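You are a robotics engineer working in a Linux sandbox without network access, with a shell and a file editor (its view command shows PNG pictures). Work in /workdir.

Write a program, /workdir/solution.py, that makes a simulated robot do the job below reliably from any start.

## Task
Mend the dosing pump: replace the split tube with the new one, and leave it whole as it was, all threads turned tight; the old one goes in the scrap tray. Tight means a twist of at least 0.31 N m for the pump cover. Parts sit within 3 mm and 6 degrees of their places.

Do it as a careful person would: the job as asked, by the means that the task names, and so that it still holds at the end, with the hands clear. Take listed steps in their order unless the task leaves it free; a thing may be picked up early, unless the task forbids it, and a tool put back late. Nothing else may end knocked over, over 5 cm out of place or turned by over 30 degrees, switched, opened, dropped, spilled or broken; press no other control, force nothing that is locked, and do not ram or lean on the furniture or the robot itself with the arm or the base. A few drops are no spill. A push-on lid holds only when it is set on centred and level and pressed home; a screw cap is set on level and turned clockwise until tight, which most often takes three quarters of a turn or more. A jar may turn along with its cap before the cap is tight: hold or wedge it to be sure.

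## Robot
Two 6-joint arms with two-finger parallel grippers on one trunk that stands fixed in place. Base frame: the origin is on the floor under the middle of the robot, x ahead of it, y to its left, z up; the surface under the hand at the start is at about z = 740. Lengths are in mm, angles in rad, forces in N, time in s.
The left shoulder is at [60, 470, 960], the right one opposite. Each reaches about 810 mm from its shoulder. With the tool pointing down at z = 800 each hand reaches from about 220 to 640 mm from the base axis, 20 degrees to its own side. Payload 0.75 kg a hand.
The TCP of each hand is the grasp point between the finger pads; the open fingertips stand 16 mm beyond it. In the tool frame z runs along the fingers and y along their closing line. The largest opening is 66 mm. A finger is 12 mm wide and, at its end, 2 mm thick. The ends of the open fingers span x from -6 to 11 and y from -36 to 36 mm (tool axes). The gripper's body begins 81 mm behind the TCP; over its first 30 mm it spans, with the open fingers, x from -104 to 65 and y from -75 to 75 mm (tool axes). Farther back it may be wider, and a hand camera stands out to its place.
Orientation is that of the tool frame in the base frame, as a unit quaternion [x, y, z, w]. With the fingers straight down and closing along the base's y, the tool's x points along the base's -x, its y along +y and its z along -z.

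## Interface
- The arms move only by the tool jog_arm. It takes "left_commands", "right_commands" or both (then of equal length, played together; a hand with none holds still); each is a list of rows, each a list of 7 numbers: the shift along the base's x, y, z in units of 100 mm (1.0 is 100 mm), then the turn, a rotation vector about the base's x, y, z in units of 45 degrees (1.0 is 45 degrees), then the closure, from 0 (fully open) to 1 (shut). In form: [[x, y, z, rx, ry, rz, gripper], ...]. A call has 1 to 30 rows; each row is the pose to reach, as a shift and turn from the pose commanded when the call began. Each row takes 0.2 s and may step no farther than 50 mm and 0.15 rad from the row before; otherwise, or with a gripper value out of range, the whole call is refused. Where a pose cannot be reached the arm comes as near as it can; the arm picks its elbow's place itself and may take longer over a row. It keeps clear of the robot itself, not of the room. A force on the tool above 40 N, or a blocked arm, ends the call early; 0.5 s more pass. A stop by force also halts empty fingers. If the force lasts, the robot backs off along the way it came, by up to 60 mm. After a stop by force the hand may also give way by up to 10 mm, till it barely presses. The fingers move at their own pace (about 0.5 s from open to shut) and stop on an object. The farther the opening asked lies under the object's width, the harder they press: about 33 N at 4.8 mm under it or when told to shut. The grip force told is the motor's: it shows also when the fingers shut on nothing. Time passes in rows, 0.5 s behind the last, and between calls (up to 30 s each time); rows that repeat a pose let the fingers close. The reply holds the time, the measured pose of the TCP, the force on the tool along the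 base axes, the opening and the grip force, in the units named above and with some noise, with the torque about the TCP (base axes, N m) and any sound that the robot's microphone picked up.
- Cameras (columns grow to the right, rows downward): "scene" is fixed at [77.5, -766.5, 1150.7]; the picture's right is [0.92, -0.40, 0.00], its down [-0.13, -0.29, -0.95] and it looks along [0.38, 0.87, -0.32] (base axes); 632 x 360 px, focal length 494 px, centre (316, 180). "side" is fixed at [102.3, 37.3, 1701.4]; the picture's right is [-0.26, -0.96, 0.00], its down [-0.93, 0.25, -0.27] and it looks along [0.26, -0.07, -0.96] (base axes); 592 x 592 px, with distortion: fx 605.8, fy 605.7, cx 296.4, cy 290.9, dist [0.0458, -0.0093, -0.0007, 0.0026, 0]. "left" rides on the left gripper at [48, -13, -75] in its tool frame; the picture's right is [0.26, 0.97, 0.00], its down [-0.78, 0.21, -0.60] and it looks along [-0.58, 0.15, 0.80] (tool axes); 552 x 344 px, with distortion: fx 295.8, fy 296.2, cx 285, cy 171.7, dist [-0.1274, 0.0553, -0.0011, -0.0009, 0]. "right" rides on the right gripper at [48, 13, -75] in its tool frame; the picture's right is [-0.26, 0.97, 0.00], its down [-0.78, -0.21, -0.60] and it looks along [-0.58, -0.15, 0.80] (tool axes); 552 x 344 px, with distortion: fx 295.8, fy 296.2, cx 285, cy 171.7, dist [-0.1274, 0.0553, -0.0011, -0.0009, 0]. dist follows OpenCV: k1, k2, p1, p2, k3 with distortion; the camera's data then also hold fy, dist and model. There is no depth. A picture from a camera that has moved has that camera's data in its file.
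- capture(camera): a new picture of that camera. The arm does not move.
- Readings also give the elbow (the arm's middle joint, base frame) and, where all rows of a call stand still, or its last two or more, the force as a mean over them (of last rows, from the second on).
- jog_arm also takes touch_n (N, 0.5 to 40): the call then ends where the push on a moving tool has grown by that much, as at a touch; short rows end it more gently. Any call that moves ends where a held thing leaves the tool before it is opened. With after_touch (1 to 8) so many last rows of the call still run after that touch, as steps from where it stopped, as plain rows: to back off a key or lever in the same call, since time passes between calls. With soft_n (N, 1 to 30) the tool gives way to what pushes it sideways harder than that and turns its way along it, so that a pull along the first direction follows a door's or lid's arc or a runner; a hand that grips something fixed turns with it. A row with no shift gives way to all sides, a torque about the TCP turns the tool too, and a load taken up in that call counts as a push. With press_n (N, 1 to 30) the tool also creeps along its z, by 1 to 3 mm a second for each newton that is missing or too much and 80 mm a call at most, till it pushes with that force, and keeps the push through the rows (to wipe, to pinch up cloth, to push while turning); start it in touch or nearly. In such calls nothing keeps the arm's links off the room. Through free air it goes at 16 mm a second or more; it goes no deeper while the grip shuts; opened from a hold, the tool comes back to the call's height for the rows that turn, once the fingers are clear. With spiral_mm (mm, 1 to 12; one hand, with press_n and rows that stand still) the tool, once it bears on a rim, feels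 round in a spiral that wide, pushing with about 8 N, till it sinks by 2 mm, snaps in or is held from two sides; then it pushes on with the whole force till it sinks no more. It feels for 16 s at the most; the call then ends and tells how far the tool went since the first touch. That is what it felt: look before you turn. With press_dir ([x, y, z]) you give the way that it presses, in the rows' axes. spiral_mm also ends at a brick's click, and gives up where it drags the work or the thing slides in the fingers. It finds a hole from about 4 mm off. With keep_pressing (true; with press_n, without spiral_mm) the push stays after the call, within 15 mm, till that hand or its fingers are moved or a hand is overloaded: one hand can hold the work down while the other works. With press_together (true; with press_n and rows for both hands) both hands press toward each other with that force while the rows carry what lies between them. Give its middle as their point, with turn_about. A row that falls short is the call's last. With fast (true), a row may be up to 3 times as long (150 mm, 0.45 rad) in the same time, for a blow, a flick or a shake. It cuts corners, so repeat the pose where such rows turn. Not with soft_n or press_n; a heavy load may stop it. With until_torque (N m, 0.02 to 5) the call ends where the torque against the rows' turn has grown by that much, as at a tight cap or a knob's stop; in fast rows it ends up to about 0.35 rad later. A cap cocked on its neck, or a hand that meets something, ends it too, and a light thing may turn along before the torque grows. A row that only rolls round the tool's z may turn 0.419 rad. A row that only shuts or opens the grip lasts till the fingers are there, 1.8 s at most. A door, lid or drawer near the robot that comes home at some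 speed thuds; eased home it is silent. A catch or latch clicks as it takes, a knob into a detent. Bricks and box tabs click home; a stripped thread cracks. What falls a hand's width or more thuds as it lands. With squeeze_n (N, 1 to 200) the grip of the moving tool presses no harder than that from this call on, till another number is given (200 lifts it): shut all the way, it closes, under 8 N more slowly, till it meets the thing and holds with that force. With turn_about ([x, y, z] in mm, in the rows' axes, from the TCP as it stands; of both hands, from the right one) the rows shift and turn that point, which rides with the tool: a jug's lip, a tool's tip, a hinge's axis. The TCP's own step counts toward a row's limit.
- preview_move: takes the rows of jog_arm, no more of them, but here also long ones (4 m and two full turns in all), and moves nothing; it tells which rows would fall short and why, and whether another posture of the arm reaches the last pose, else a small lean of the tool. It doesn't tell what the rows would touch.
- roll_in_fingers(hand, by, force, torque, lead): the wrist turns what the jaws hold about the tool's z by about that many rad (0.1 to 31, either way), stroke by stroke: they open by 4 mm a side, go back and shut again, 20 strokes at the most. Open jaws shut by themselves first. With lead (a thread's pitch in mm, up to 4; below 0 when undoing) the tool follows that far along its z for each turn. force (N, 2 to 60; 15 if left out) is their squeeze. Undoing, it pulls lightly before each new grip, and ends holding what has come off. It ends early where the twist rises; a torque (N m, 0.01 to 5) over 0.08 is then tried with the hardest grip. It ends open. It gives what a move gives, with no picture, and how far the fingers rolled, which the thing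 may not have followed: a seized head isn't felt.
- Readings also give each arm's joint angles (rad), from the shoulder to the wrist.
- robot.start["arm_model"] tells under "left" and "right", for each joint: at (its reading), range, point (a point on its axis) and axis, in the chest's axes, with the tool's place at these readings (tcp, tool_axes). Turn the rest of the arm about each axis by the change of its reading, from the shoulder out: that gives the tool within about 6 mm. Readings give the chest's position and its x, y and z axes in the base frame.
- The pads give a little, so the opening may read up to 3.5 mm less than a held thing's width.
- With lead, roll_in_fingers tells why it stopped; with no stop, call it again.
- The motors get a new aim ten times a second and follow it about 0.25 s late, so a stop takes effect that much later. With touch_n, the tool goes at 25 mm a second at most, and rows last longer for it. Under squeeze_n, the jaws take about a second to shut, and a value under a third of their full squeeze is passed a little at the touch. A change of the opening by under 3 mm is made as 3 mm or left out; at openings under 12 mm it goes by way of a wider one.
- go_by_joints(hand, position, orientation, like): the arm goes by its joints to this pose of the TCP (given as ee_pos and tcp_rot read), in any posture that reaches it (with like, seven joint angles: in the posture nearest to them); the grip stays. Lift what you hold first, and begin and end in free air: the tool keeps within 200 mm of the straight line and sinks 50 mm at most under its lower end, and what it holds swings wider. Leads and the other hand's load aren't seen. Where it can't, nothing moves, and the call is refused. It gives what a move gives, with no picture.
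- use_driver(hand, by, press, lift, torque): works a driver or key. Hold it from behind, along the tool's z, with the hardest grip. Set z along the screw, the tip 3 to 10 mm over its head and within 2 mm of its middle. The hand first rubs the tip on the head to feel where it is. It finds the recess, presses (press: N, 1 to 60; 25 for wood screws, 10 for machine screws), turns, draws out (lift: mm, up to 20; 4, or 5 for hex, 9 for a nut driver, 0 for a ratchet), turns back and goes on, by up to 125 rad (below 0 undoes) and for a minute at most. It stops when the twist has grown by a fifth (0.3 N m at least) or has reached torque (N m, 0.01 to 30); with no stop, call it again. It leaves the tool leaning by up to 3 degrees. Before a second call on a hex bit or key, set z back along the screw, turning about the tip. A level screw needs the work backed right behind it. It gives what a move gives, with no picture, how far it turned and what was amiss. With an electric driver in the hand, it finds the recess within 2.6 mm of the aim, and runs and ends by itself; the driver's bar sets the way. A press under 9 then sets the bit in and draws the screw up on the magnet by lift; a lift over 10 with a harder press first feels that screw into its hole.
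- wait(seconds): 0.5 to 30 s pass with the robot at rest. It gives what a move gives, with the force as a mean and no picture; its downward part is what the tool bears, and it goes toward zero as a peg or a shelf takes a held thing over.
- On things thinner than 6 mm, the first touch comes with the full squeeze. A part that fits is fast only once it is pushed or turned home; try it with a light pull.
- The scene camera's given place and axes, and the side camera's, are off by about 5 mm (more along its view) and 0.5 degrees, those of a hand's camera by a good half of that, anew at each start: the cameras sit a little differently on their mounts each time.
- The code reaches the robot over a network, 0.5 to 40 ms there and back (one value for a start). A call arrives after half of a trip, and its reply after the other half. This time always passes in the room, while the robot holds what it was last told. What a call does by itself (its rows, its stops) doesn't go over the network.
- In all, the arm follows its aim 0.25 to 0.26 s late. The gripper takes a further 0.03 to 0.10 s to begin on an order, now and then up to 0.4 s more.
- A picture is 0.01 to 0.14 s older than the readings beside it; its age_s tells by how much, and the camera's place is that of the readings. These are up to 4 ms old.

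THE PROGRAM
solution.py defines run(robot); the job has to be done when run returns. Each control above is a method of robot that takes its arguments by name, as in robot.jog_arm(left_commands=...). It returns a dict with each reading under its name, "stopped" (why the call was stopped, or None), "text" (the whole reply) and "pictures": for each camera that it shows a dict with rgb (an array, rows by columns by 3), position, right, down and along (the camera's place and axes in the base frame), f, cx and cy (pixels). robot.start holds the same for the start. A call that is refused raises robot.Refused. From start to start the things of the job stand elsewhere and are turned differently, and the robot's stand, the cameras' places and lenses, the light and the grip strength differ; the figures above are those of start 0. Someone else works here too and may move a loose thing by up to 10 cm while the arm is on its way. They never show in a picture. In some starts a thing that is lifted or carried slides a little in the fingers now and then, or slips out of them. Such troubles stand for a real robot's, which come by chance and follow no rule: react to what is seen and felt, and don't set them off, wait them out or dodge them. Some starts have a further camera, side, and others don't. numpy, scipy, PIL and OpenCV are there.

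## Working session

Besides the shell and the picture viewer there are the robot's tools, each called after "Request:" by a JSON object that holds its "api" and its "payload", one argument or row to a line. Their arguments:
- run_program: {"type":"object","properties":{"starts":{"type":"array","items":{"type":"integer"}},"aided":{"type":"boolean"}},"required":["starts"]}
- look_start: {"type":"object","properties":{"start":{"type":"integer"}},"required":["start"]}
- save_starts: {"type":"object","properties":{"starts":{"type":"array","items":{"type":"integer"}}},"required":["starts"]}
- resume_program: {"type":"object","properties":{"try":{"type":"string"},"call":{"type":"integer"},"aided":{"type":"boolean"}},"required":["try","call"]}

Start 0 reads:
time_s: 0.0
left_ee_pos: [378.1, 176.3, 981.9]
left_tcp_rot: [0.001, 1.0, 0.008, -0.009]
left_ft_force: [-0.3, -0.6, 0.2]
left_moment: [0.0, 0.02, -0.04]
left_width: 66.0
left_gripper_force: 0.1
left_joint angles: [0.745, 0.286, 0.0, 1.449, 0.0, 1.429, 0.742]
left_elbow: [164.0, 374.1, 1230.9]
right_ee_pos: [303.2, -182.3, 1109.3]
right_tcp_rot: [-0.003, 1.0, -0.009, -0.006]
right_ft_force: [-0.2, 0.6, -0.5]
right_moment: [0.04, -0.04, 0.06]
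right_width: 66.0
right_gripper_force: 0.0
right_joint angles: [0.869, 0.089, 0.0, 1.295, 0.0, 1.778, 0.864]
right_elbow: [116.2, -404.1, 1253.1]
chest position: [-0.0, 0.0, 960.0]
chest axes: [[1.0, 0.0004, 0.0], [-0.0004, 1.0, 0.0], [0.0, 0.0, 1.0]]
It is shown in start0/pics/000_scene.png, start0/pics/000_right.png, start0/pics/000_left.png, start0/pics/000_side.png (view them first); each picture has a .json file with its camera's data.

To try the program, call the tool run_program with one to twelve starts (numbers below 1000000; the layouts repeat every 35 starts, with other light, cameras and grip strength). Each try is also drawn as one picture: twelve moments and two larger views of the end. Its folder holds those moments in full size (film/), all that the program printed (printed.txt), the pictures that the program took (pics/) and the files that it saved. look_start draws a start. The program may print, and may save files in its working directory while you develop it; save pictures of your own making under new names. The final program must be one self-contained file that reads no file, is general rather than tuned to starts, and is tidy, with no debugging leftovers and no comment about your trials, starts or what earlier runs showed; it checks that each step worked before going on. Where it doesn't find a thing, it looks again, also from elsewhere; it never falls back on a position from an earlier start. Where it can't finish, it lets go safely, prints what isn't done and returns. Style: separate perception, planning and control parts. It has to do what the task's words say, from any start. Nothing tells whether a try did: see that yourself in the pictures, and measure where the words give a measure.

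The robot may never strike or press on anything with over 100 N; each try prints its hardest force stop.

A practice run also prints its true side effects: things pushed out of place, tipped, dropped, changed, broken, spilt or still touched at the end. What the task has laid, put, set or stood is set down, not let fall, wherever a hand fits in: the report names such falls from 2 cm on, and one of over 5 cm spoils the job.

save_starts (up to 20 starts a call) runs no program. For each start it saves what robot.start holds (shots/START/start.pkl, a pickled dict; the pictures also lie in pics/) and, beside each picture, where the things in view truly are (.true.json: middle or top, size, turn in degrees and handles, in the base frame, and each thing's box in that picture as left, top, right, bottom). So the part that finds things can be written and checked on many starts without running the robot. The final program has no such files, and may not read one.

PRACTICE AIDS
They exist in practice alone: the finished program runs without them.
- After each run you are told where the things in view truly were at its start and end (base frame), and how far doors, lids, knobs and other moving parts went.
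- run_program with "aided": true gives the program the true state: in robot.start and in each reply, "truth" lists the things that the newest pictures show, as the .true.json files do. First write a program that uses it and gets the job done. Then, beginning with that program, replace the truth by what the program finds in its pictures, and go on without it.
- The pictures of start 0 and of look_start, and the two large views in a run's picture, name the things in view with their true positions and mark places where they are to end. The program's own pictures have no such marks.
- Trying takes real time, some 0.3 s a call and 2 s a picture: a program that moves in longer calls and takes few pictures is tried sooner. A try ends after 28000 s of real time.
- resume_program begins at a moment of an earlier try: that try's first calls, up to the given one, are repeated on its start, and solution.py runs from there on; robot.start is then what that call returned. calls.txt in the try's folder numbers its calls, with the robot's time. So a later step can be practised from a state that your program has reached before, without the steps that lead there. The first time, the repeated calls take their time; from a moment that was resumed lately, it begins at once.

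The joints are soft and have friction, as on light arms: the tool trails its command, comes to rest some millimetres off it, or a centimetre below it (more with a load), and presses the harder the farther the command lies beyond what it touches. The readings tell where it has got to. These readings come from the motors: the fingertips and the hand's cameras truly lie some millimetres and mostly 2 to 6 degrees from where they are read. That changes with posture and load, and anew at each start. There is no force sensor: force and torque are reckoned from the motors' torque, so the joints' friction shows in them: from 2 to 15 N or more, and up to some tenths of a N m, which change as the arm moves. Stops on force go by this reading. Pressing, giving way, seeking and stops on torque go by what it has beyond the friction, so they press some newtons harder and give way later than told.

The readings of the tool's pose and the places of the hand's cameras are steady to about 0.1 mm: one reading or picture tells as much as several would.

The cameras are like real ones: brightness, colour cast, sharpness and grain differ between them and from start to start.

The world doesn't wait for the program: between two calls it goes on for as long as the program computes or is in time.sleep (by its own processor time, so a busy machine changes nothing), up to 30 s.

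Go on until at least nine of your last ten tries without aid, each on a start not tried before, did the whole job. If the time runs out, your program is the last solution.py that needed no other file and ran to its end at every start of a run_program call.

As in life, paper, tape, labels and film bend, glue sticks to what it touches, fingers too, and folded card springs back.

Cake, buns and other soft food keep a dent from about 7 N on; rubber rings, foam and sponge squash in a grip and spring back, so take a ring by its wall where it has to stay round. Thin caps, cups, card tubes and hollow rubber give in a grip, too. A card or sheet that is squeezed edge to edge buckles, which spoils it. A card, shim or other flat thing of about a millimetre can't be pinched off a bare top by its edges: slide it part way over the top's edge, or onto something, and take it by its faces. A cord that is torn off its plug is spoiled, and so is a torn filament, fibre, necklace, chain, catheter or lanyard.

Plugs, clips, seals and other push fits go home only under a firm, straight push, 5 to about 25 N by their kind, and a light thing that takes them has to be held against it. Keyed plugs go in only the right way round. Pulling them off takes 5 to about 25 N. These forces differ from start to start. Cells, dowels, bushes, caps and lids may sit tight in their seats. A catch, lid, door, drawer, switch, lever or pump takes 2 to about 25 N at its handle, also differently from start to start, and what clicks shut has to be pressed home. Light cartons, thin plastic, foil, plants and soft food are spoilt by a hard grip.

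```bash
cd /workdir; ls -laR . | head -50; cat start0/pics/*.json; nproc; free -g; python3 -c "import cv2, scipy, numpy; print(cv2.__version__, scipy.__version__, numpy.__version__)"
```

```text
.:
total 16
drwxr-xr-x  4 agent agent 4096 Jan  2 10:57 .
drwxr-xr-x 22 root  root  4096 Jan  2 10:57 ..
drwxr-xr-x  2 agent agent 4096 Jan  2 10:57 pics
drwxr-xr-x  3 agent agent 4096 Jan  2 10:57 start0

./pics:
total 8
drwxr-xr-x 2 agent agent 4096 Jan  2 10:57 .
drwxr-xr-x 4 agent agent 4096 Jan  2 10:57 ..

./start0:
total 12
drwxr-xr-x 3 agent agent 4096 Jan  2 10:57 .
drwxr-xr-x 4 agent agent 4096 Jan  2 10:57 ..
drwxr-xr-x 2 agent agent 4096 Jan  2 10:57 pics

./start0/pics:
total 1368
drwxr-xr-x 2 agent agent   4096 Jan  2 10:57 .
drwxr-xr-x 3 agent agent   4096 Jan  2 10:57 ..
-rw-r--r-- 1 agent agent    274 Jan  1  1970 000_left.json
-rw-r--r-- 1 agent agent 269922 Jan  1  1970 000_left.png
-rw-r--r-- 1 agent agent    278 Jan  1  1970 000_right.json
-rw-r--r-- 1 agent agent 243492 Jan  1  1970 000_right.png
-rw-r--r-- 1 agent agent    196 Jan  1  1970 000_scene.json
-rw-r--r-- 1 agent agent 297839 Jan  1  1970 000_scene.png
-rw-r--r-- 1 agent agent    275 Jan  1  1970 000_side.json
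-rw-r--r-- 1 agent agent 559808 Jan  1  1970 000_side.png
{"position": [331.0, 162.5, 1057.3], "right": [-0.2541, 0.967, 0.019], "down": [0.7866, 0.1952, 0.5858], "along": [0.5628, 0.1638, -0.8102], "f": 295.8, "cx": 285.0, "cy": 171.7, "fy": 296.2, "dist": [-0.1274, 0.0553, -0.0011, -0.0009, 0], "model": "radial", "age_s": 0.016}{"position": [254.6, -168.9, 1184.3], "right": [0.2495, 0.9682, -0.0201], "down": [0.7854, -0.1901, 0.5891], "along": [0.5666, -0.1627, -0.8078], "f": 295.8, "cx": 285.0, "cy": 171.7, "fy": 296.2, "dist": [-0.1274, 0.0553, -0.0011, -0.0009, 0], "model": "radial", "age_s": 0.02}{"position": [77.5, -766.5, 1150.7], "right": [0.9184, -0.3957, 0.0], "down": [-0.1252, -0.2905, -0.9487], "along": [0.3754, 0.8712, -0.3163], "f": 494.5, "cx": 316.0, "cy": 180.0, "age_s": 0.028}{"position": [102.3, 37.3, 1701.4], "right": [-0.2627, -0.9649, 0.0], "down": [-0.9288, 0.2529, -0.2711], "along": [0.2615, -0.0712, -0.9626], "f": 605.8, "cx": 296.4, "cy": 290.9, "fy": 605.7, "dist": [0.0458, -0.0093, -0.0007, 0.0026, 0], "model": "radial", "age_s": 0.023}2
               total        used        free      shared  buff/cache   available
Mem:               3           0           3           0           0           3
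Swap:              0           0           0
4.12.0 1.16.1 2.3.5
```

View /workdir/start0/pics/000_scene.png

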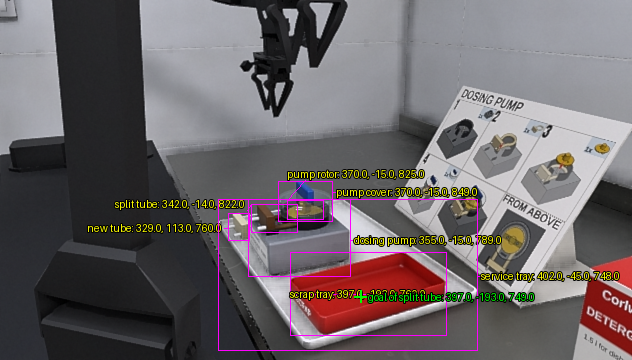

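View /workdir/start0/pics/000_right.png

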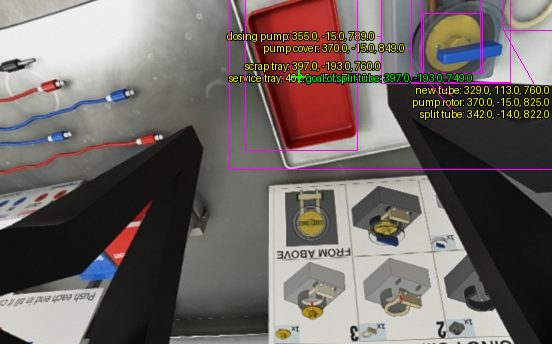

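View /workdir/start0/pics/000_left.png

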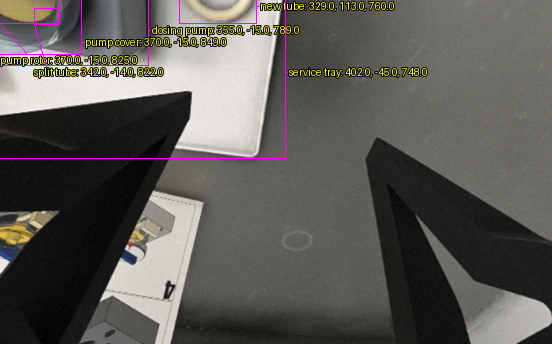

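View /workdir/start0/pics/000_side.png

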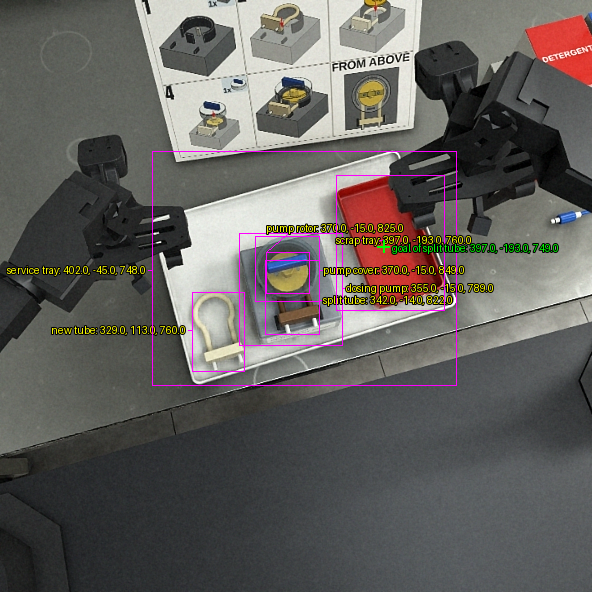

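Request:
{"api": "save_starts", "payload": {
  "starts": [0,1,2,3,4,5,6,7,8,9,10,11,12,13,14,15,16,17,18,19]
}}

```text
shots/0: start.pkl, pics/000_scene.true.json, pics/000_right.true.json, pics/000_left.true.json, pics/000_side.true.json
shots/1: start.pkl, pics/000_scene.true.json, pics/000_right.true.json, pics/000_left.true.json, pics/000_side.true.json
shots/2: start.pkl, pics/000_scene.true.json, pics/000_right.true.json, pics/000_left.true.json, pics/000_side.true.json
shots/3: start.pkl, pics/000_scene.true.json, pics/000_right.true.json, pics/000_left.true.json, pics/000_side.true.json
shots/4: start.pkl, pics/000_scene.true.json, pics/000_right.true.json, pics/000_left.true.json, pics/000_side.true.json
shots/5: start.pkl, pics/000_scene.true.json, pics/000_right.true.json, pics/000_left.true.json, pics/000_side.true.json
shots/6: start.pkl, pics/000_scene.true.json, pics/000_right.true.json, pics/000_left.true.json, pics/000_side.true.json
shots/7: start.pkl, pics/000_scene.true.json, pics/000_right.true.json, pics/000_left.true.json, pics/000_side.true.json
shots/8: start.pkl, pics/000_scene.true.json, pics/000_right.true.json, pics/000_left.true.json, pics/000_side.true.json
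shots/9: start.pkl, pics/000_scene.true.json, pics/000_right.true.json, pics/000_left.true.json, pics/000_side.true.json
shots/10: start.pkl, pics/000_scene.true.json, pics/000_right.true.json, pics/000_left.true.json, pics/000_side.true.json
shots/11: start.pkl, pics/000_scene.true.json, pics/000_right.true.json, pics/000_left.true.json, pics/000_side.true.json
shots/12: start.pkl, pics/000_scene.true.json, pics/000_right.true.json, pics/000_left.true.json, pics/000_side.true.json
shots/13: start.pkl, pics/000_scene.true.json, pics/000_right.true.json, pics/000_left.true.json, pics/000_side.true.json
shots/14: start.pkl, pics/000_scene.true.json, pics/000_right.true.json, pics/000_left.true.json, pics/000_side.true.json
shots/15: start.pkl, pics/000_scene.true.json, pics/000_right.true.json, pics/000_left.true.json, pics/000_side.true.json
shots/16: start.pkl, pics/000_scene.true.json, pics/000_right.true.json, pics/000_left.true.json, pics/000_side.true.json
shots/17: start.pkl, pics/000_scene.true.json, pics/000_right.true.json, pics/000_left.true.json, pics/000_side.true.json
shots/18: start.pkl, pics/000_scene.true.json, pics/000_right.true.json, pics/000_left.true.json, pics/000_side.true.json
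shots/19: start.pkl, pics/000_scene.true.json, pics/000_right.true.json, pics/000_left.true.json, pics/000_side.true.json
```

Request:
{"api": "save_starts", "payload": {
  "starts": [20,21,22,23,24,25,26,27,28,29,30,31,32,33,34,35,36,37,38,39]
}}

```text
shots/20: start.pkl, pics/000_scene.true.json, pics/000_right.true.json, pics/000_left.true.json, pics/000_side.true.json
shots/21: start.pkl, pics/000_scene.true.json, pics/000_right.true.json, pics/000_left.true.json, pics/000_side.true.json
shots/22: start.pkl, pics/000_scene.true.json, pics/000_right.true.json, pics/000_left.true.json, pics/000_side.true.json
shots/23: start.pkl, pics/000_scene.true.json, pics/000_right.true.json, pics/000_left.true.json, pics/000_side.true.json
shots/24: start.pkl, pics/000_scene.true.json, pics/000_right.true.json, pics/000_left.true.json, pics/000_side.true.json
shots/25: start.pkl, pics/000_scene.true.json, pics/000_right.true.json, pics/000_left.true.json, pics/000_side.true.json
shots/26: start.pkl, pics/000_scene.true.json, pics/000_right.true.json, pics/000_left.true.json, pics/000_side.true.json
shots/27: start.pkl, pics/000_scene.true.json, pics/000_right.true.json, pics/000_left.true.json, pics/000_side.true.json
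shots/28: start.pkl, pics/000_scene.true.json, pics/000_right.true.json, pics/000_left.true.json, pics/000_side.true.json
shots/29: start.pkl, pics/000_scene.true.json, pics/000_right.true.json, pics/000_left.true.json, pics/000_side.true.json
shots/30: start.pkl, pics/000_scene.true.json, pics/000_right.true.json, pics/000_left.true.json, pics/000_side.true.json
shots/31: start.pkl, pics/000_scene.true.json, pics/000_right.true.json, pics/000_left.true.json, pics/000_side.true.json
shots/32: start.pkl, pics/000_scene.true.json, pics/000_right.true.json, pics/000_left.true.json, pics/000_side.true.json
shots/33: start.pkl, pics/000_scene.true.json, pics/000_right.true.json, pics/000_left.true.json, pics/000_side.true.json
shots/34: start.pkl, pics/000_scene.true.json, pics/000_right.true.json, pics/000_left.true.json, pics/000_side.true.json
shots/35: start.pkl, pics/000_scene.true.json, pics/000_right.true.json, pics/000_left.true.json, pics/000_side.true.json
shots/36: start.pkl, pics/000_scene.true.json, pics/000_right.true.json, pics/000_left.true.json, pics/000_side.true.json
shots/37: start.pkl, pics/000_scene.true.json, pics/000_right.true.json, pics/000_left.true.json, pics/000_side.true.json
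shots/38: start.pkl, pics/000_scene.true.json, pics/000_right.true.json, pics/000_left.true.json, pics/000_side.true.json
shots/39: start.pkl, pics/000_scene.true.json, pics/000_right.true.json, pics/000_left.true.json, pics/000_side.true.json
```

```bash
cd /workdir; ls shots/0 shots/0/pics; cat shots/0/pics/000_side.true.json; python3 -c "
import pickle
d=pickle.load(open('shots/0/start.pkl','rb'))
for k,v in d.items():
    if k=='pictures':
        for c,p in v.items(): print(c,{a:(b if a!='rgb' else b.shape) for a,b in p.items()})
    else: print(k,':',v)
"
```

```text
shots/0:
pics
start.pkl

shots/0/pics:
000_left.json
000_left.png
000_left.true.json
000_right.json
000_right.png
000_right.true.json
000_scene.json
000_scene.png
000_scene.true.json
000_side.json
000_side.png
000_side.true.json
{"time_s": 0.0, "things": [{"name": "dosing pump", "centre": [355.0, -15.0, 789.0], "size": [130.0, 145.0, 88.0], "yaw": -91.0, "tilt": 0, "foot_top_z": [745.0, 833.0], "box": [239, 233, 342, 345]}, {"name": "new tube", "centre": [329.0, 113.0, 760.0], "size": [76.0, 129.0, 34.0], "yaw": -88.0, "tilt": 0, "foot_top_z": [743.0, 777.0], "box": [192, 292, 244, 371]}, {"name": "pump rotor", "centre": [370.0, -15.0, 825.0], "size": [64.0, 64.0, 36.0], "yaw": -91.0, "tilt": 0, "foot_top_z": [807.0, 843.0], "box": [266, 252, 309, 293]}, {"name": "pump cover", "centre": [370.0, -15.0, 849.0], "size": [95.0, 93.0, 47.0], "yaw": -91.0, "tilt": 0, "foot_top_z": [826.0, 873.0], "box": [255, 236, 319, 301]}, {"name": "split tube", "centre": [342.0, -14.0, 822.0], "size": [76.0, 129.0, 34.0], "yaw": -91.0, "tilt": 0, "foot_top_z": [805.0, 839.0], "box": [265, 260, 319, 334]}, {"name": "scrap tray", "top": [397.0, -193.0, 749.0], "size": [109.0, 204.0], "yaw": -88.0}, {"name": "service tray",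 "centre": [402.0, -45.0, 748.0], "size": [440.0, 290.0, 16.0], "yaw": -88.0, "tilt": 0, "foot_top_z": [740.0, 756.0], "box": [152, 151, 456, 385]}, {"name": "scrap tray", "centre": [397.0, -193.0, 760.0], "size": [115.0, 210.0, 30.0], "yaw": -88.0, "tilt": 0, "foot_top_z": [745.0, 775.0], "box": [336, 175, 444, 310]}]}stopped : None
text : time_s: 0.0
left_ee_pos: [378.1, 176.3, 981.9]
left_tcp_rot: [0.001, 1.0, 0.008, -0.009]
left_ft_force: [-0.3, -0.6, 0.2]
left_moment: [0.0, 0.02, -0.04]
left_width: 66.0
left_gripper_force: 0.1
left_joint angles: [0.745, 0.286, 0.0, 1.449, 0.0, 1.429, 0.742]
left_elbow: [164.0, 374.1, 1230.9]
right_ee_pos: [303.2, -182.3, 1109.3]
right_tcp_rot: [-0.003, 1.0, -0.009, -0.006]
right_ft_force: [-0.2, 0.6, -0.5]
right_moment: [0.04, -0.04, 0.06]
right_width: 66.0
right_gripper_force: 0.0
right_joint angles: [0.869, 0.089, 0.0, 1.295, 0.0, 1.778, 0.864]
right_elbow: [116.2, -404.1, 1253.1]
chest position: [-0.0, 0.0, 960.0]
chest axes: [[1.0, 0.0004, 0.0], [-0.0004, 1.0, 0.0], [0.0, 0.0, 1.0]]
time_s : 0.0
left_ee_pos : [378.1, 176.3, 981.9]
left_tcp_rot : [0.001, 1.0, 0.008, -0.009]
left_ft_force : [-0.3, -0.6, 0.2]
left_moment : [0.0, 0.02, -0.04]
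left_width : 66.0
left_gripper_force : 0.1
left_joint angles : [0.745, 0.286, 0.0, 1.449, 0.0, 1.429, 0.742]
left_elbow : [164.0, 374.1, 1230.9]
right_ee_pos : [303.2, -182.3, 1109.3]
right_tcp_rot : [-0.003, 1.0, -0.009, -0.006]
right_ft_force : [-0.2, 0.6, -0.5]
right_moment : [0.04, -0.04, 0.06]
right_width : 66.0
right_gripper_force : 0.0
right_joint angles : [0.869, 0.089, 0.0, 1.295, 0.0, 1.778, 0.864]
right_elbow : [116.2, -404.1, 1253.1]
chest position : [-0.0, 0.0, 960.0]
chest axes : [[1.0, 0.0004, 0.0], [-0.0004, 1.0, 0.0], [0.0, 0.0, 1.0]]
scene {'position': array([  77.5, -766.5, 1150.7]), 'right': array([ 0.9184, -0.3957,  0.    ]), 'down': array([-0.1252, -0.2905, -0.9487]), 'along': array([ 0.3754,  0.8712, -0.3163]), 'f': 494.5, 'cx': 316.0, 'cy': 180.0, 'age_s': 0.028, 'rgb': (360, 632, 3)}
right {'position': array([ 254.6, -168.9, 1184.3]), 'right': array([ 0.2495,  0.9682, -0.0201]), 'down': array([ 0.7854, -0.1901,  0.5891]), 'along': array([ 0.5666, -0.1627, -0.8078]), 'f': 295.8, 'cx': 285.0, 'cy': 171.7, 'fy': 296.2, 'dist': array([-0.1274,  0.0553, -0.0011, -0.0009,  0.    ]), 'model': 'radial', 'age_s': 0.02, 'rgb': (344, 552, 3)}
left {'position': array([ 331. ,  162.5, 1057.3]), 'right': array([-0.2541,  0.967 ,  0.019 ]), 'down': array([0.7866, 0.1952, 0.5858]), 'along': array([ 0.5628,  0.1638, -0.8102]), 'f': 295.8, 'cx': 285.0, 'cy': 171.7, 'fy': 296.2, 'dist': array([-0.1274,  0.0553, -0.0011, -0.0009,  0.    ]), 'model': 'radial', 'age_s': 0.016, 'rgb': (344, 552, 3)}
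side {'position': array([ 102.3,   37.3, 1701.4]), 'right': array([-0.2627, -0.9649,  0.    ]), 'down': array([-0.9288,  0.2529, -0.2711]), 'along': array([ 0.2615, -0.0712, -0.9626]), 'f': 605.8, 'cx': 296.4, 'cy': 290.9, 'fy': 605.7, 'dist': array([ 0.0458, -0.0093, -0.0007,  0.0026,  0.    ]), 'model': 'radial', 'age_s': 0.023, 'rgb': (592, 592, 3)}
arm_model : {'left': {'at': [0.74526, 0.28676, 0.00017, 1.44932, 0.00035, 1.42873, 0.74176], 'range': [[-3.05433, 3.05433], [-1.81514, 1.22173], [0.0, 0.0], [0.03491, 3.10669], [-3.05433, 3.05433], [-1.8326, 2.19911], [-3.05433, 3.05433]], 'point': [[60.0, 470.0, -48.0], [60.0, 470.0, 0.0], [60.0, 470.0, 0.0], [164.3, 373.7, 270.9], [309.3, 239.9, 238.0], [381.8, 173.0, 221.5], [380.0, 174.6, 116.8]], 'axis': [[0.0, 0.0, -1.0], [0.6782, 0.7349, 0.0], [0.0, 0.0, 0.0], [0.6782, 0.7349, 0.0], [-0.7248, 0.669, 0.1646], [0.6782, 0.7349, -0.0004], [0.0174, -0.0155, 0.9997]], 'slides': [False, False, False, False, False, False, False], 'tcp': [378.4, 176.1, 21.8], 'tool_axes': [[-0.9999, 0.0026, 0.0166], [0.0029, 0.9999, 0.0154], [-0.0166, 0.0155, -0.9997]]}, 'right': {'at': [0.86987, 0.08954, 0.0, 1.29486, -0.00035, 1.77901, 0.86324], 'range': [[-3.05433, 3.05433], [-1.81514, 1.22173], [0.0, 0.0], [0.03491, 3.10669], [-3.05433, 3.05433], [-1.8326, 2.19911], [-3.05433, 3.05433]], 'point': [[60.0, -470.0, -48.1], [60.0, -470.0, 0.0], [60.0, -470.0, 0.0], [115.5, -404.2, 293.5], [242.3, -254.0, 330.6], [305.7, -178.9, 349.1], [304.2, -180.7, 244.4]], 'axis': [[0.0, 0.0, 1.0], [-0.7642, 0.645, 0.0], [0.0, 0.0, 0.0], [-0.7642, 0.645, 0.0], [0.6338, 0.751, 0.1854], [-0.7642, 0.645, -0.0004], [-0.0137, -0.0168, -0.9998]], 'slides': [False, False, False, False, False, False, False], 'tcp': [303.0, -182.3, 149.4], 'tool_axes': [[-0.9999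, -0.0056, 0.013], [-0.0058, 0.9998, -0.0168], [-0.0129, -0.0168, -0.9998]]}}
```

```bash
cd /workdir; cat > summ.py <<'E'
import pickle, json, glob, os, numpy as np
np.set_printoptions(suppress=True,linewidth=200)
for s in range(40):
    d=pickle.load(open(f'shots/{s}/start.pkl','rb'))
    T={}
    for f in glob.glob(f'shots/{s}/pics/*.true.json'):
        for t in json.load(open(f))['things']:
            if 'centre' in t: T[t['name']]=t
    print(s, list(d['pictures']), 'L',d['left_ee_pos'],'R',d['right_ee_pos'],'chest',d['chest position'], d['pictures']['scene']['position'], d['pictures']['scene']['rgb'].shape, d['pictures']['left']['rgb'].shape, d['pictures']['left']['f'])
    for n,t in sorted(T.items()): print('    ',n,t['centre'],t['size'],t['yaw'],t['foot_top_z'])
E
python3 summ.py | head -170
```

```text
0 ['scene', 'right', 'left', 'side'] L [378.1, 176.3, 981.9] R [303.2, -182.3, 1109.3] chest [-0.0, 0.0, 960.0] [  77.5 -766.5 1150.7] (360, 632, 3) (344, 552, 3) 295.8
     dosing pump [355.0, -15.0, 789.0] [130.0, 145.0, 88.0] -91.0 [745.0, 833.0]
     new tube [329.0, 113.0, 760.0] [76.0, 129.0, 34.0] -88.0 [743.0, 777.0]
     pump cover [370.0, -15.0, 849.0] [95.0, 93.0, 47.0] -91.0 [826.0, 873.0]
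     pump rotor [370.0, -15.0, 825.0] [64.0, 64.0, 36.0] -91.0 [807.0, 843.0]
     scrap tray [397.0, -193.0, 760.0] [115.0, 210.0, 30.0] -88.0 [745.0, 775.0]
     service tray [402.0, -45.0, 748.0] [440.0, 290.0, 16.0] -88.0 [740.0, 756.0]
     split tube [342.0, -14.0, 822.0] [76.0, 129.0, 34.0] -91.0 [805.0, 839.0]
1 ['scene', 'right', 'left', 'side'] L [263.1, 120.8, 1067.5] R [360.7, -210.7, 1047.5] chest [0.0, -0.0, 960.0] [-283.  -465.6 1109.2] (360, 632, 3) (344, 552, 3) 295.8
     blue coupling [411.0, -441.0, 748.0] [17.0, 17.0, 51.0] 0.0 [740.0, 757.0]
     detergent pack [614.0, -454.0, 822.0] [92.0, 119.0, 165.0] -90.0 [740.0, 905.0]
     dosing pump [433.0, -14.0, 789.0] [130.0, 145.0, 88.0] -95.0 [745.0, 833.0]
     new tube [373.0, 136.0, 760.0] [76.0, 129.0, 34.0] -90.0 [743.0, 777.0]
     pump cover [448.0, -15.0, 849.0] [95.0, 93.0, 47.0] -95.0 [826.0, 873.0]
     pump rotor [448.0, -15.0, 825.0] [64.0, 64.0, 36.0] -95.0 [807.0, 843.0]
     red coupling [497.0, -431.0, 748.0] [17.0, 17.0, 51.0] 0.0 [740.0, 757.0]
     scrap tray [429.0, -172.0, 760.0] [115.0, 210.0, 30.0] -90.0 [745.0, 775.0]
     service tray [440.0, -24.0, 748.0] [440.0, 290.0, 16.0] -90.0 [740.0, 756.0]
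     split tube [420.0, -13.0, 822.0] [76.0, 129.0, 34.0] -95.0 [805.0, 839.0]
2 ['scene', 'right', 'left', 'side'] L [318.5, 155.7, 1063.7] R [336.1, -106.5, 1038.5] chest [-0.1, 0.1, 959.8] [ 109.9  698.7 1180.9] (360, 632, 3) (344, 552, 3) 295.8
     dosing pump [437.0, 28.0, 789.0] [130.0, 145.0, 88.0] -74.0 [745.0, 833.0]
     new tube [453.0, 175.0, 760.0] [76.0, 129.0, 34.0] -102.0 [743.0, 777.0]
     pump cover [452.0, 32.0, 849.0] [95.0, 93.0, 47.0] -74.0 [826.0, 873.0]
     pump rotor [452.0, 32.0, 825.0] [64.0, 64.0, 36.0] -74.0 [807.0, 843.0]
     scrap tray [428.0, -126.0, 760.0] [115.0, 210.0, 30.0] -91.0 [745.0, 775.0]
     service tray [441.0, 22.0, 748.0] [440.0, 290.0, 16.0] -91.0 [740.0, 756.0]
     split tube [425.0, 25.0, 822.0] [76.0, 129.0, 34.0] -74.0 [805.0, 839.0]
3 ['scene', 'right', 'left', 'side'] L [331.8, 122.0, 981.6] R [336.4, -103.8, 1002.1] chest [0.2, -0.0, 960.2] [ 263.9 -817.5 1132.2] (360, 632, 3) (344, 552, 3) 295.8
     blue coupling [411.0, -441.0, 748.0] [17.0, 17.0, 51.0] 0.0 [740.0, 757.0]
     dosing pump [413.0, 15.0, 789.0] [130.0, 145.0, 88.0] -96.0 [745.0, 833.0]
     new tube [371.0, 143.0, 760.0] [76.0, 129.0, 34.0] -88.0 [743.0, 777.0]
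     pump cover [428.0, 14.0, 849.0] [95.0, 93.0, 47.0] -96.0 [826.0, 873.0]
     pump leaflet [757.0, -63.0, 873.0] [420.0, 193.0, 265.0] -83.0 [740.0, 1005.0]
     pump rotor [428.0, 14.0, 825.0] [64.0, 64.0, 36.0] -96.0 [807.0, 843.0]
     red coupling [497.0, -431.0, 748.0] [17.0, 17.0, 51.0] 0.0 [740.0, 757.0]
     scrap tray [438.0, -163.0, 760.0] [115.0, 210.0, 30.0] -88.0 [745.0, 775.0]
     service tray [443.0, -15.0, 748.0] [440.0, 290.0, 16.0] -88.0 [740.0, 756.0]
     split tube [401.0, 17.0, 822.0] [76.0, 129.0, 34.0] -96.0 [805.0, 839.0]
4 ['scene', 'right', 'left', 'side'] L [368.6, 291.6, 1038.0] R [281.2, -63.2, 1045.4] chest [0.1, -0.0, 960.0] [ 164.9 -702.1 1105.1] (360, 632, 3) (344, 552, 3) 295.8
     dosing pump [456.0, 81.0, 789.0] [130.0, 145.0, 88.0] -91.0 [745.0, 833.0]
     new tube [407.0, 224.0, 760.0] [76.0, 129.0, 34.0] -93.0 [743.0, 777.0]
     pump cover [471.0, 81.0, 849.0] [95.0, 93.0, 47.0] -91.0 [826.0, 873.0]
     pump rotor [471.0, 81.0, 825.0] [64.0, 64.0, 36.0] -91.0 [807.0, 843.0]
     scrap tray [446.0, -87.0, 760.0] [115.0, 210.0, 30.0] -93.0 [745.0, 775.0]
     service tray [465.0, 61.0, 748.0] [440.0, 290.0, 16.0] -93.0 [740.0, 756.0]
     split tube [444.0, 82.0, 822.0] [76.0, 129.0, 34.0] -91.0 [805.0, 839.0]
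5 ['scene', 'right', 'left', 'side'] L [324.7, 264.4, 1033.9] R [349.2, -35.7, 980.5] chest [-0.0, -0.0, 959.9] [ 187.3 -676.1 1114.8] (360, 632, 3) (344, 552, 3) 295.8
     blue coupling [361.0, -341.0, 748.0] [17.0, 17.0, 51.0] 0.0 [740.0, 757.0]
     detergent pack [564.0, -355.0, 822.0] [92.0, 119.0, 165.0] -90.0 [740.0, 905.0]
     dosing pump [358.0, 94.0, 789.0] [130.0, 145.0, 88.0] -82.0 [745.0, 833.0]
     new tube [350.0, 243.0, 760.0] [76.0, 129.0, 34.0] -95.0 [743.0, 777.0]
     pump cover [373.0, 96.0, 849.0] [95.0, 93.0, 47.0] -82.0 [826.0, 873.0]
     pump leaflet [717.0, 116.0, 873.0] [420.0, 193.0, 265.0] -85.0 [740.0, 1005.0]
     pump rotor [373.0, 96.0, 825.0] [64.0, 64.0, 36.0] -82.0 [807.0, 843.0]
     red coupling [447.0, -331.0, 748.0] [17.0, 17.0, 51.0] 0.0 [740.0, 757.0]
     scrap tray [382.0, -69.0, 760.0] [115.0, 210.0, 30.0] -95.0 [745.0, 775.0]
     service tray [404.0, 78.0, 748.0] [440.0, 290.0, 16.0] -95.0 [740.0, 756.0]
     split tube [346.0, 92.0, 822.0] [76.0, 129.0, 34.0] -82.0 [805.0, 839.0]
6 ['scene', 'right', 'left', 'side'] L [323.2, 144.4, 1062.7] R [360.5, -210.5, 1055.9] chest [0.1, -0.2, 960.0] [  31.2  690.6 1162.5] (360, 632, 3) (344, 552, 3) 295.8
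     blue coupling [411.0, -441.0, 748.0] [17.0, 17.0, 51.0] 0.0 [740.0, 757.0]
     detergent pack [614.0, -454.0, 822.0] [92.0, 119.0, 165.0] -90.0 [740.0, 905.0]
     dosing pump [411.0, -16.0, 789.0] [130.0, 145.0, 88.0] -107.0 [745.0, 833.0]
     new tube [399.0, 119.0, 760.0] [76.0, 129.0, 34.0] -93.0 [743.0, 777.0]
     pump cover [425.0, -20.0, 849.0] [95.0, 93.0, 47.0] -107.0 [826.0, 873.0]
     pump rotor [425.0, -20.0, 825.0] [64.0, 64.0, 36.0] -107.0 [807.0, 843.0]
     red coupling [497.0, -431.0, 748.0] [17.0, 17.0, 51.0] 0.0 [740.0, 757.0]
     scrap tray [438.0, -192.0, 760.0] [115.0, 210.0, 30.0] -93.0 [745.0, 775.0]
     service tray [456.0, -45.0, 748.0] [440.0, 290.0, 16.0] -93.0 [740.0, 756.0]
     split tube [399.0, -12.0, 822.0] [76.0, 129.0, 34.0] -107.0 [805.0, 839.0]
7 ['scene', 'right', 'left', 'side'] L [374.1, 241.5, 1055.9] R [283.5, -50.0, 1040.3] chest [-0.1, -0.0, 960.1] [-187.4 -450.5 1170.4] (360, 632, 3) (344, 552, 3) 295.8
     blue coupling [361.0, -341.0, 748.0] [17.0, 17.0, 51.0] 0.0 [740.0, 757.0]
     dosing pump [373.0, 54.0, 789.0] [130.0, 145.0, 88.0] -99.0 [745.0, 833.0]
     new tube [480.0, 198.0, 760.0] [76.0, 129.0, 34.0] -107.0 [743.0, 777.0]
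     pump cover [388.0, 51.0, 849.0] [95.0, 93.0, 47.0] -99.0 [826.0, 873.0]
     pump rotor [388.0, 51.0, 825.0] [64.0, 64.0, 36.0] -99.0 [807.0, 843.0]
     red coupling [447.0, -331.0, 748.0] [17.0, 17.0, 51.0] 0.0 [740.0, 757.0]
     scrap tray [393.0, -106.0, 760.0] [115.0, 210.0, 30.0] -93.0 [745.0, 775.0]
     service tray [410.0, 41.0, 748.0] [440.0, 290.0, 16.0] -93.0 [740.0, 756.0]
     split tube [361.0, 55.0, 822.0] [76.0, 129.0, 34.0] -99.0 [805.0, 839.0]
8 ['scene', 'right', 'left', 'side'] L [309.9, 171.9, 1069.8] R [342.7, -77.7, 980.9] chest [0.0, -0.1, 960.1] [ 224.9  736.3 1263.1] (360, 632, 3) (344, 552, 3) 295.8
     blue coupling [361.0, -391.0, 748.0] [17.0, 17.0, 51.0] 0.0 [740.0, 757.0]
     detergent pack [564.0, -404.0, 822.0] [92.0, 119.0, 165.0] -90.0 [740.0, 905.0]
     dosing pump [453.0, 47.0, 789.0] [130.0, 145.0, 88.0] -85.0 [745.0, 833.0]
     new tube [346.0, 170.0, 760.0] [76.0, 129.0, 34.0] -90.0 [743.0, 777.0]
     pump cover [468.0, 48.0, 849.0] [95.0, 93.0, 47.0] -85.0 [826.0, 873.0]
     pump leaflet [733.0, 19.0, 873.0] [420.0, 193.0, 265.0] -93.0 [740.0, 1005.0]
     pump rotor [468.0, 48.0, 825.0] [64.0, 64.0, 36.0] -85.0 [807.0, 843.0]
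     red coupling [447.0, -381.0, 748.0] [17.0, 17.0, 51.0] 0.0 [740.0, 757.0]
     scrap tray [403.0, -138.0, 760.0] [115.0, 210.0, 30.0] -90.0 [745.0, 775.0]
     service tray [413.0, 10.0, 748.0] [440.0, 290.0, 16.0] -90.0 [740.0, 756.0]
     split tube [440.0, 46.0, 822.0] [76.0, 129.0, 34.0] -85.0 [805.0, 839.0]
9 ['scene', 'right', 'left', 'side'] L [351.6, 227.4, 1079.6] R [336.4, -103.4, 1020.3] chest [0.1, 0.1, 960.0] [ 117.1  760.5 1243.6] (360, 632, 3) (344, 552, 3) 295.8
     blue coupling [411.0, -341.0, 748.0] [17.0, 17.0, 51.0] 0.0 [740.0, 757.0]
     detergent pack [615.0, -354.0, 822.0] [92.0, 119.0, 165.0] -90.0 [740.0, 905.0]
     dosing pump [409.0, 60.0, 789.0] [130.0, 145.0, 88.0] -87.0 [745.0, 833.0]
     new tube [377.0, 191.0, 760.0] [76.0, 129.0, 34.0] -87.0 [743.0, 777.0]
     pump cover [424.0, 61.0, 849.0] [95.0, 93.0, 47.0] -87.0 [826.0, 873.0]
     pump rotor [424.0, 61.0, 825.0] [64.0, 64.0, 36.0] -87.0 [807.0, 843.0]
     red coupling [368.0, -451.0, 748.0] [17.0, 17.0, 51.0] 0.0 [740.0, 757.0]
     scrap tray [448.0, -114.0, 760.0] [115.0, 210.0, 30.0] -87.0 [745.0, 775.0]
     service tray [451.0, 34.0, 748.0] [440.0, 290.0, 16.0] -87.0 [740.0, 756.0]
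     split tube [397.0, 59.0, 822.0] [76.0, 129.0, 34.0] -87.0 [805.0, 839.0]
10 ['scene', 'right', 'left', 'side'] L [340.8, 243.0, 1101.2] R [339.7, -88.8, 980.9] chest [-0.1, -0.2, 960.0] [ 319.3 -727.9 1164.9] (360, 632, 3) (344, 552, 3) 295.8
     blue coupling [361.0, -391.0, 748.0] [17.0, 17.0, 51.0] 0.0 [740.0, 757.0]
     detergent pack [564.0, -404.0, 822.0] [92.0, 119.0, 165.0] -90.0 [740.0, 905.0]
     dosing pump [429.0, 49.0, 789.0] [130.0, 145.0, 88.0] -90.0 [745.0, 833.0]
     new tube [347.0, 204.0, 760.0] [76.0, 129.0, 34.0] -89.0 [743.0, 777.0]
     pump cover [444.0, 49.0, 849.0] [95.0, 93.0, 47.0] -90.0 [826.0, 873.0]
     pump leaflet [715.0, 43.0, 873.0] [420.0, 193.0, 265.0] -81.0 [740.0, 1005.0]
     pump rotor [444.0, 49.0, 825.0] [64.0, 64.0, 36.0] -90.0 [807.0, 843.0]
     red coupling [447.0, -381.0, 748.0] [17.0, 17.0, 51.0] 0.0 [740.0, 757.0]
     scrap tray [411.0, -103.0, 760.0] [115.0, 210.0, 30.0] -89.0 [745.0, 775.0]
     service tray [417.0, 46.0, 748.0] [440.0, 290.0, 16.0] -89.0 [740.0, 756.0]
     split tube [416.0, 50.0, 822.0] [76.0, 129.0, 34.0] -90.0 [805.0, 839.0]
11 ['scene', 'right', 'left', 'side'] L [379.5, 173.1, 981.8] R [311.5, -166.4, 1057.0] chest [-0.0, -0.1, 959.9] [-323.6 -409.1 1272.8] (360, 632, 3) (344, 552, 3) 295.8
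     blue coupling [361.0, -391.0, 748.0] [17.0, 17.0, 51.0] 0.0 [740.0, 757.0]
     detergent pack [565.0, -404.0, 822.0] [92.0, 119.0, 165.0] -90.0 [740.0, 905.0]
     dosing pump [351.0, 3.0, 789.0] [130.0, 145.0, 88.0] -86.0 [745.0, 833.0]
     new tube [323.0, 123.0, 760.0] [76.0, 129.0, 34.0] -88.0 [743.0, 777.0]
     pump cover [366.0, 4.0, 849.0] [95.0, 93.0, 47.0] -86.0 [826.0, 873.0]
     pump leaflet [716.0, 111.0, 873.0] [420.0, 193.0, 265.0] -103.0 [740.0, 1005.0]
     pump rotor [366.0, 4.0, 825.0] [64.0, 64.0, 36.0] -86.0 [807.0, 843.0]
     red coupling [447.0, -381.0, 748.0] [17.0, 17.0, 51.0] 0.0 [740.0, 757.0]
     scrap tray [391.0, -183.0, 760.0] [115.0, 210.0, 30.0] -88.0 [745.0, 775.0]
     service tray [396.0, -35.0, 748.0] [440.0, 290.0, 16.0] -88.0 [740.0, 756.0]
     split tube [339.0, 2.0, 822.0] [76.0, 129.0, 34.0] -86.0 [805.0, 839.0]
12 ['scene', 'right', 'left', 'side'] L [329.9, 126.5, 982.1] R [263.2, -119.8, 1073.8] chest [-0.1, 0.0, 960.0] [-163.3 -979.3 1334.3] (360, 632, 3) (344, 552, 3) 295.8
     dosing pump [424.0, -17.0, 789.0] [130.0, 145.0, 88.0] -104.0 [745.0, 833.0]
     new tube [399.0, 127.0, 760.0] [76.0, 129.0, 34.0] -94.0 [743.0, 777.0]
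     pump cover [438.0, -21.0, 849.0] [95.0, 93.0, 47.0] -104.0 [826.0, 873.0]
     pump leaflet [735.0, 44.0, 873.0] [420.0, 193.0, 265.0] -92.0 [740.0, 1005.0]
     pump rotor [438.0, -21.0, 825.0] [64.0, 64.0, 36.0] -104.0 [807.0, 843.0]
     scrap tray [432.0, -184.0, 760.0] [115.0, 210.0, 30.0] -94.0 [745.0, 775.0]
     service tray [454.0, -37.0, 748.0] [440.0, 290.0, 16.0] -94.0 [740.0, 756.0]
     split tube [412.0, -14.0, 822.0] [76.0, 129.0, 34.0] -104.0 [805.0, 839.0]
13 ['scene', 'right', 'left', 'side'] L [268.0, 109.6, 1069.8] R [266.6, -112.6, 1059.9] chest [-0.1, -0.2, 959.9] [ 306.8 -704.2 1254.3] (360, 632, 3) (344, 552, 3) 295.8
     blue coupling [361.0, -391.0, 748.0] [17.0, 17.0, 51.0] 0.0 [740.0, 757.0]
     dosing pump [390.0, 31.0, 789.0] [130.0, 145.0, 88.0] -101.0 [745.0, 833.0]
     new tube [467.0, 174.0, 760.0] [76.0, 129.0, 34.0] -96.0 [743.0, 777.0]
     pump cover [405.0, 28.0, 849.0] [95.0, 93.0, 47.0] -101.0 [826.0, 873.0]
     pump rotor [405.0, 28.0, 825.0] [64.0, 64.0, 36.0] -101.0 [807.0, 843.0]
     red coupling [447.0, -381.0, 748.0] [17.0, 17.0, 51.0] 0.0 [740.0, 757.0]
     scrap tray [392.0, -137.0, 760.0] [115.0, 210.0, 30.0] -90.0 [745.0, 775.0]
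     service tray [403.0, 10.0, 748.0] [440.0, 290.0, 16.0] -90.0 [740.0, 756.0]
     split tube [378.0, 33.0, 822.0] [76.0, 129.0, 34.0] -101.0 [805.0, 839.0]
14 ['scene', 'right', 'left', 'side'] L [384.8, 160.6, 981.7] R [371.3, -189.8, 1004.7] chest [0.2, -0.0, 959.9] [ 157.2 -782.9 1117.8] (360, 632, 3) (344, 552, 3) 295.8
     blue coupling [404.0, -551.0, 748.0] [17.0, 17.0, 51.0] 0.0 [740.0, 757.0]
     detergent pack [564.0, -404.0, 822.0] [92.0, 119.0, 165.0] -90.0 [740.0, 905.0]
     dosing pump [428.0, 22.0, 789.0] [130.0, 145.0, 88.0] -85.0 [745.0, 833.0]
     new tube [334.0, 134.0, 760.0] [76.0, 129.0, 34.0] -86.0 [743.0, 777.0]
     pump cover [443.0, 23.0, 849.0] [95.0, 93.0, 47.0] -85.0 [826.0, 873.0]
     pump leaflet [730.0, -5.0, 873.0] [420.0, 193.0, 265.0] -85.0 [740.0, 1005.0]
     pump rotor [443.0, 23.0, 825.0] [64.0, 64.0, 36.0] -85.0 [807.0, 843.0]
     red coupling [318.0, -501.0, 748.0] [17.0, 17.0, 51.0] 0.0 [740.0, 757.0]
     rinse aid pack [564.0, -505.0, 822.0] [92.0, 119.0, 165.0] -90.0 [740.0, 905.0]
     scrap tray [412.0, -170.0, 760.0] [115.0, 210.0, 30.0] -86.0 [745.0, 775.0]
     service tray [412.0, -21.0, 748.0] [440.0, 290.0, 16.0] -86.0 [740.0, 756.0]
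     split tube [416.0, 20.0, 822.0] [76.0, 129.0, 34.0] -85.0 [805.0, 839.0]
15 ['scene', 'right', 'left', 'side'] L [337.4, 104.4, 1015.1] R [309.4, -171.4, 1047.4] chest [0.2, -0.1, 960.1] [ 181.  -836.1 1163.7] (360, 632, 3) (344, 552, 3) 295.8
     dosing pump [501.0, -83.0, 789.0] [130.0, 145.0, 88.0] -78.0 [745.0, 833.0]
     new tube [397.0, 52.0, 760.0] [76.0, 129.0, 34.0] -90.0 [743.0, 777.0]
     pump cover [515.0, -80.0, 849.0] [95.0, 93.0, 47.0] -78.0 [826.0, 873.0]
     pump rotor [515.0, -80.0, 825.0] [64.0, 64.0, 36.0] -78.0 [807.0, 843.0]
     scrap tray [455.0, -255.0, 760.0] [115.0, 210.0, 30.0] -90.0 [745.0, 775.0]
     service tray [465.0, -107.0, 748.0] [440.0, 290.0, 16.0] -90.0 [740.0, 756.0]
     split tube [489.0, -86.0, 822.0] [76.0, 129.0, 34.0] -78.0 [805.0, 839.0]
16 ['scene', 'right', 'left', 'side'] L [316.5, 312.9, 1102.9] R [350.2, -14.0, 979.6] chest [0.1, 0.0, 959.9] [  80.8  844.9 1170.6] (360, 632, 3) (344, 552, 3) 295.8
     blue coupling [411.0, -291.0, 748.0] [17.0, 17.0, 51.0] 0.0 [740.0, 757.0]
     detergent pack [614.0, -304.0, 822.0] [92.0, 119.0, 165.0] -90.0 [740.0, 905.0]
     dosing pump [459.0, 162.0, 789.0] [130.0, 145.0, 88.0] -97.0 [745.0, 833.0]Traceback (most recent call last):
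  File "/workdir/summ.py", line 10, in <module>
    for n,t in sorted(T.items()): print('    ',n,t['centre'],t['size'],t['yaw'],t['foot_top_z'])
                                  ~~~~~^^^^^^^^^^^^^^^^^^^^^^^^^^^^^^^^^^^^^^^^^^^^^^^^^^^^^^^^^
BrokenPipeError: [Errno 32] Broken pipe
```

```bash
cd /workdir; mkdir -p v; cat > mont.py <<'E'
import sys, cv2, numpy as np
def montage(ims, cols, w=None):
    h=max(i.shape[0] for i in ims); ww=max(i.shape[1] for i in ims)
    rows=(len(ims)+cols-1)//cols
    M=np.zeros((rows*h,cols*ww,3),np.uint8)
    for k,i in enumerate(ims):
        r,c=divmod(k,cols); M[r*h:r*h+i.shape[0],c*ww:c*ww+i.shape[1]]=i
    return M
if __name__=='__main__':
    out=sys.argv[1]; cols=int(sys.argv[2]); sc=float(sys.argv[3])
    ims=[]
    for f in sys.argv[4:]:
        i=cv2.imread(f)
        if i is None: continue
        i=cv2.resize(i,None,fx=sc,fy=sc,interpolation=cv2.INTER_CUBIC if sc>1 else cv2.INTER_AREA)
        cv2.putText(i,'/'.join(f.split('/')[-3:]).replace('pics/','')[-28:],(3,14),cv2.FONT_HERSHEY_SIMPLEX,0.45,(0,255,255),1)
        ims.append(i)
    cv2.imwrite(out,montage(ims,cols))
E
python3 mont.py v/m1.png 3 1 $(for s in 0 1 2 3 4 5 6 7 8 9 10 11; do echo shots/$s/pics/000_scene.png; done)
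python3 mont.py v/m2.png 3 1 $(for s in 0 1 2 3 4 5 6 7 8; do echo shots/$s/pics/000_side.png; done)
```

```text
(no output)
```

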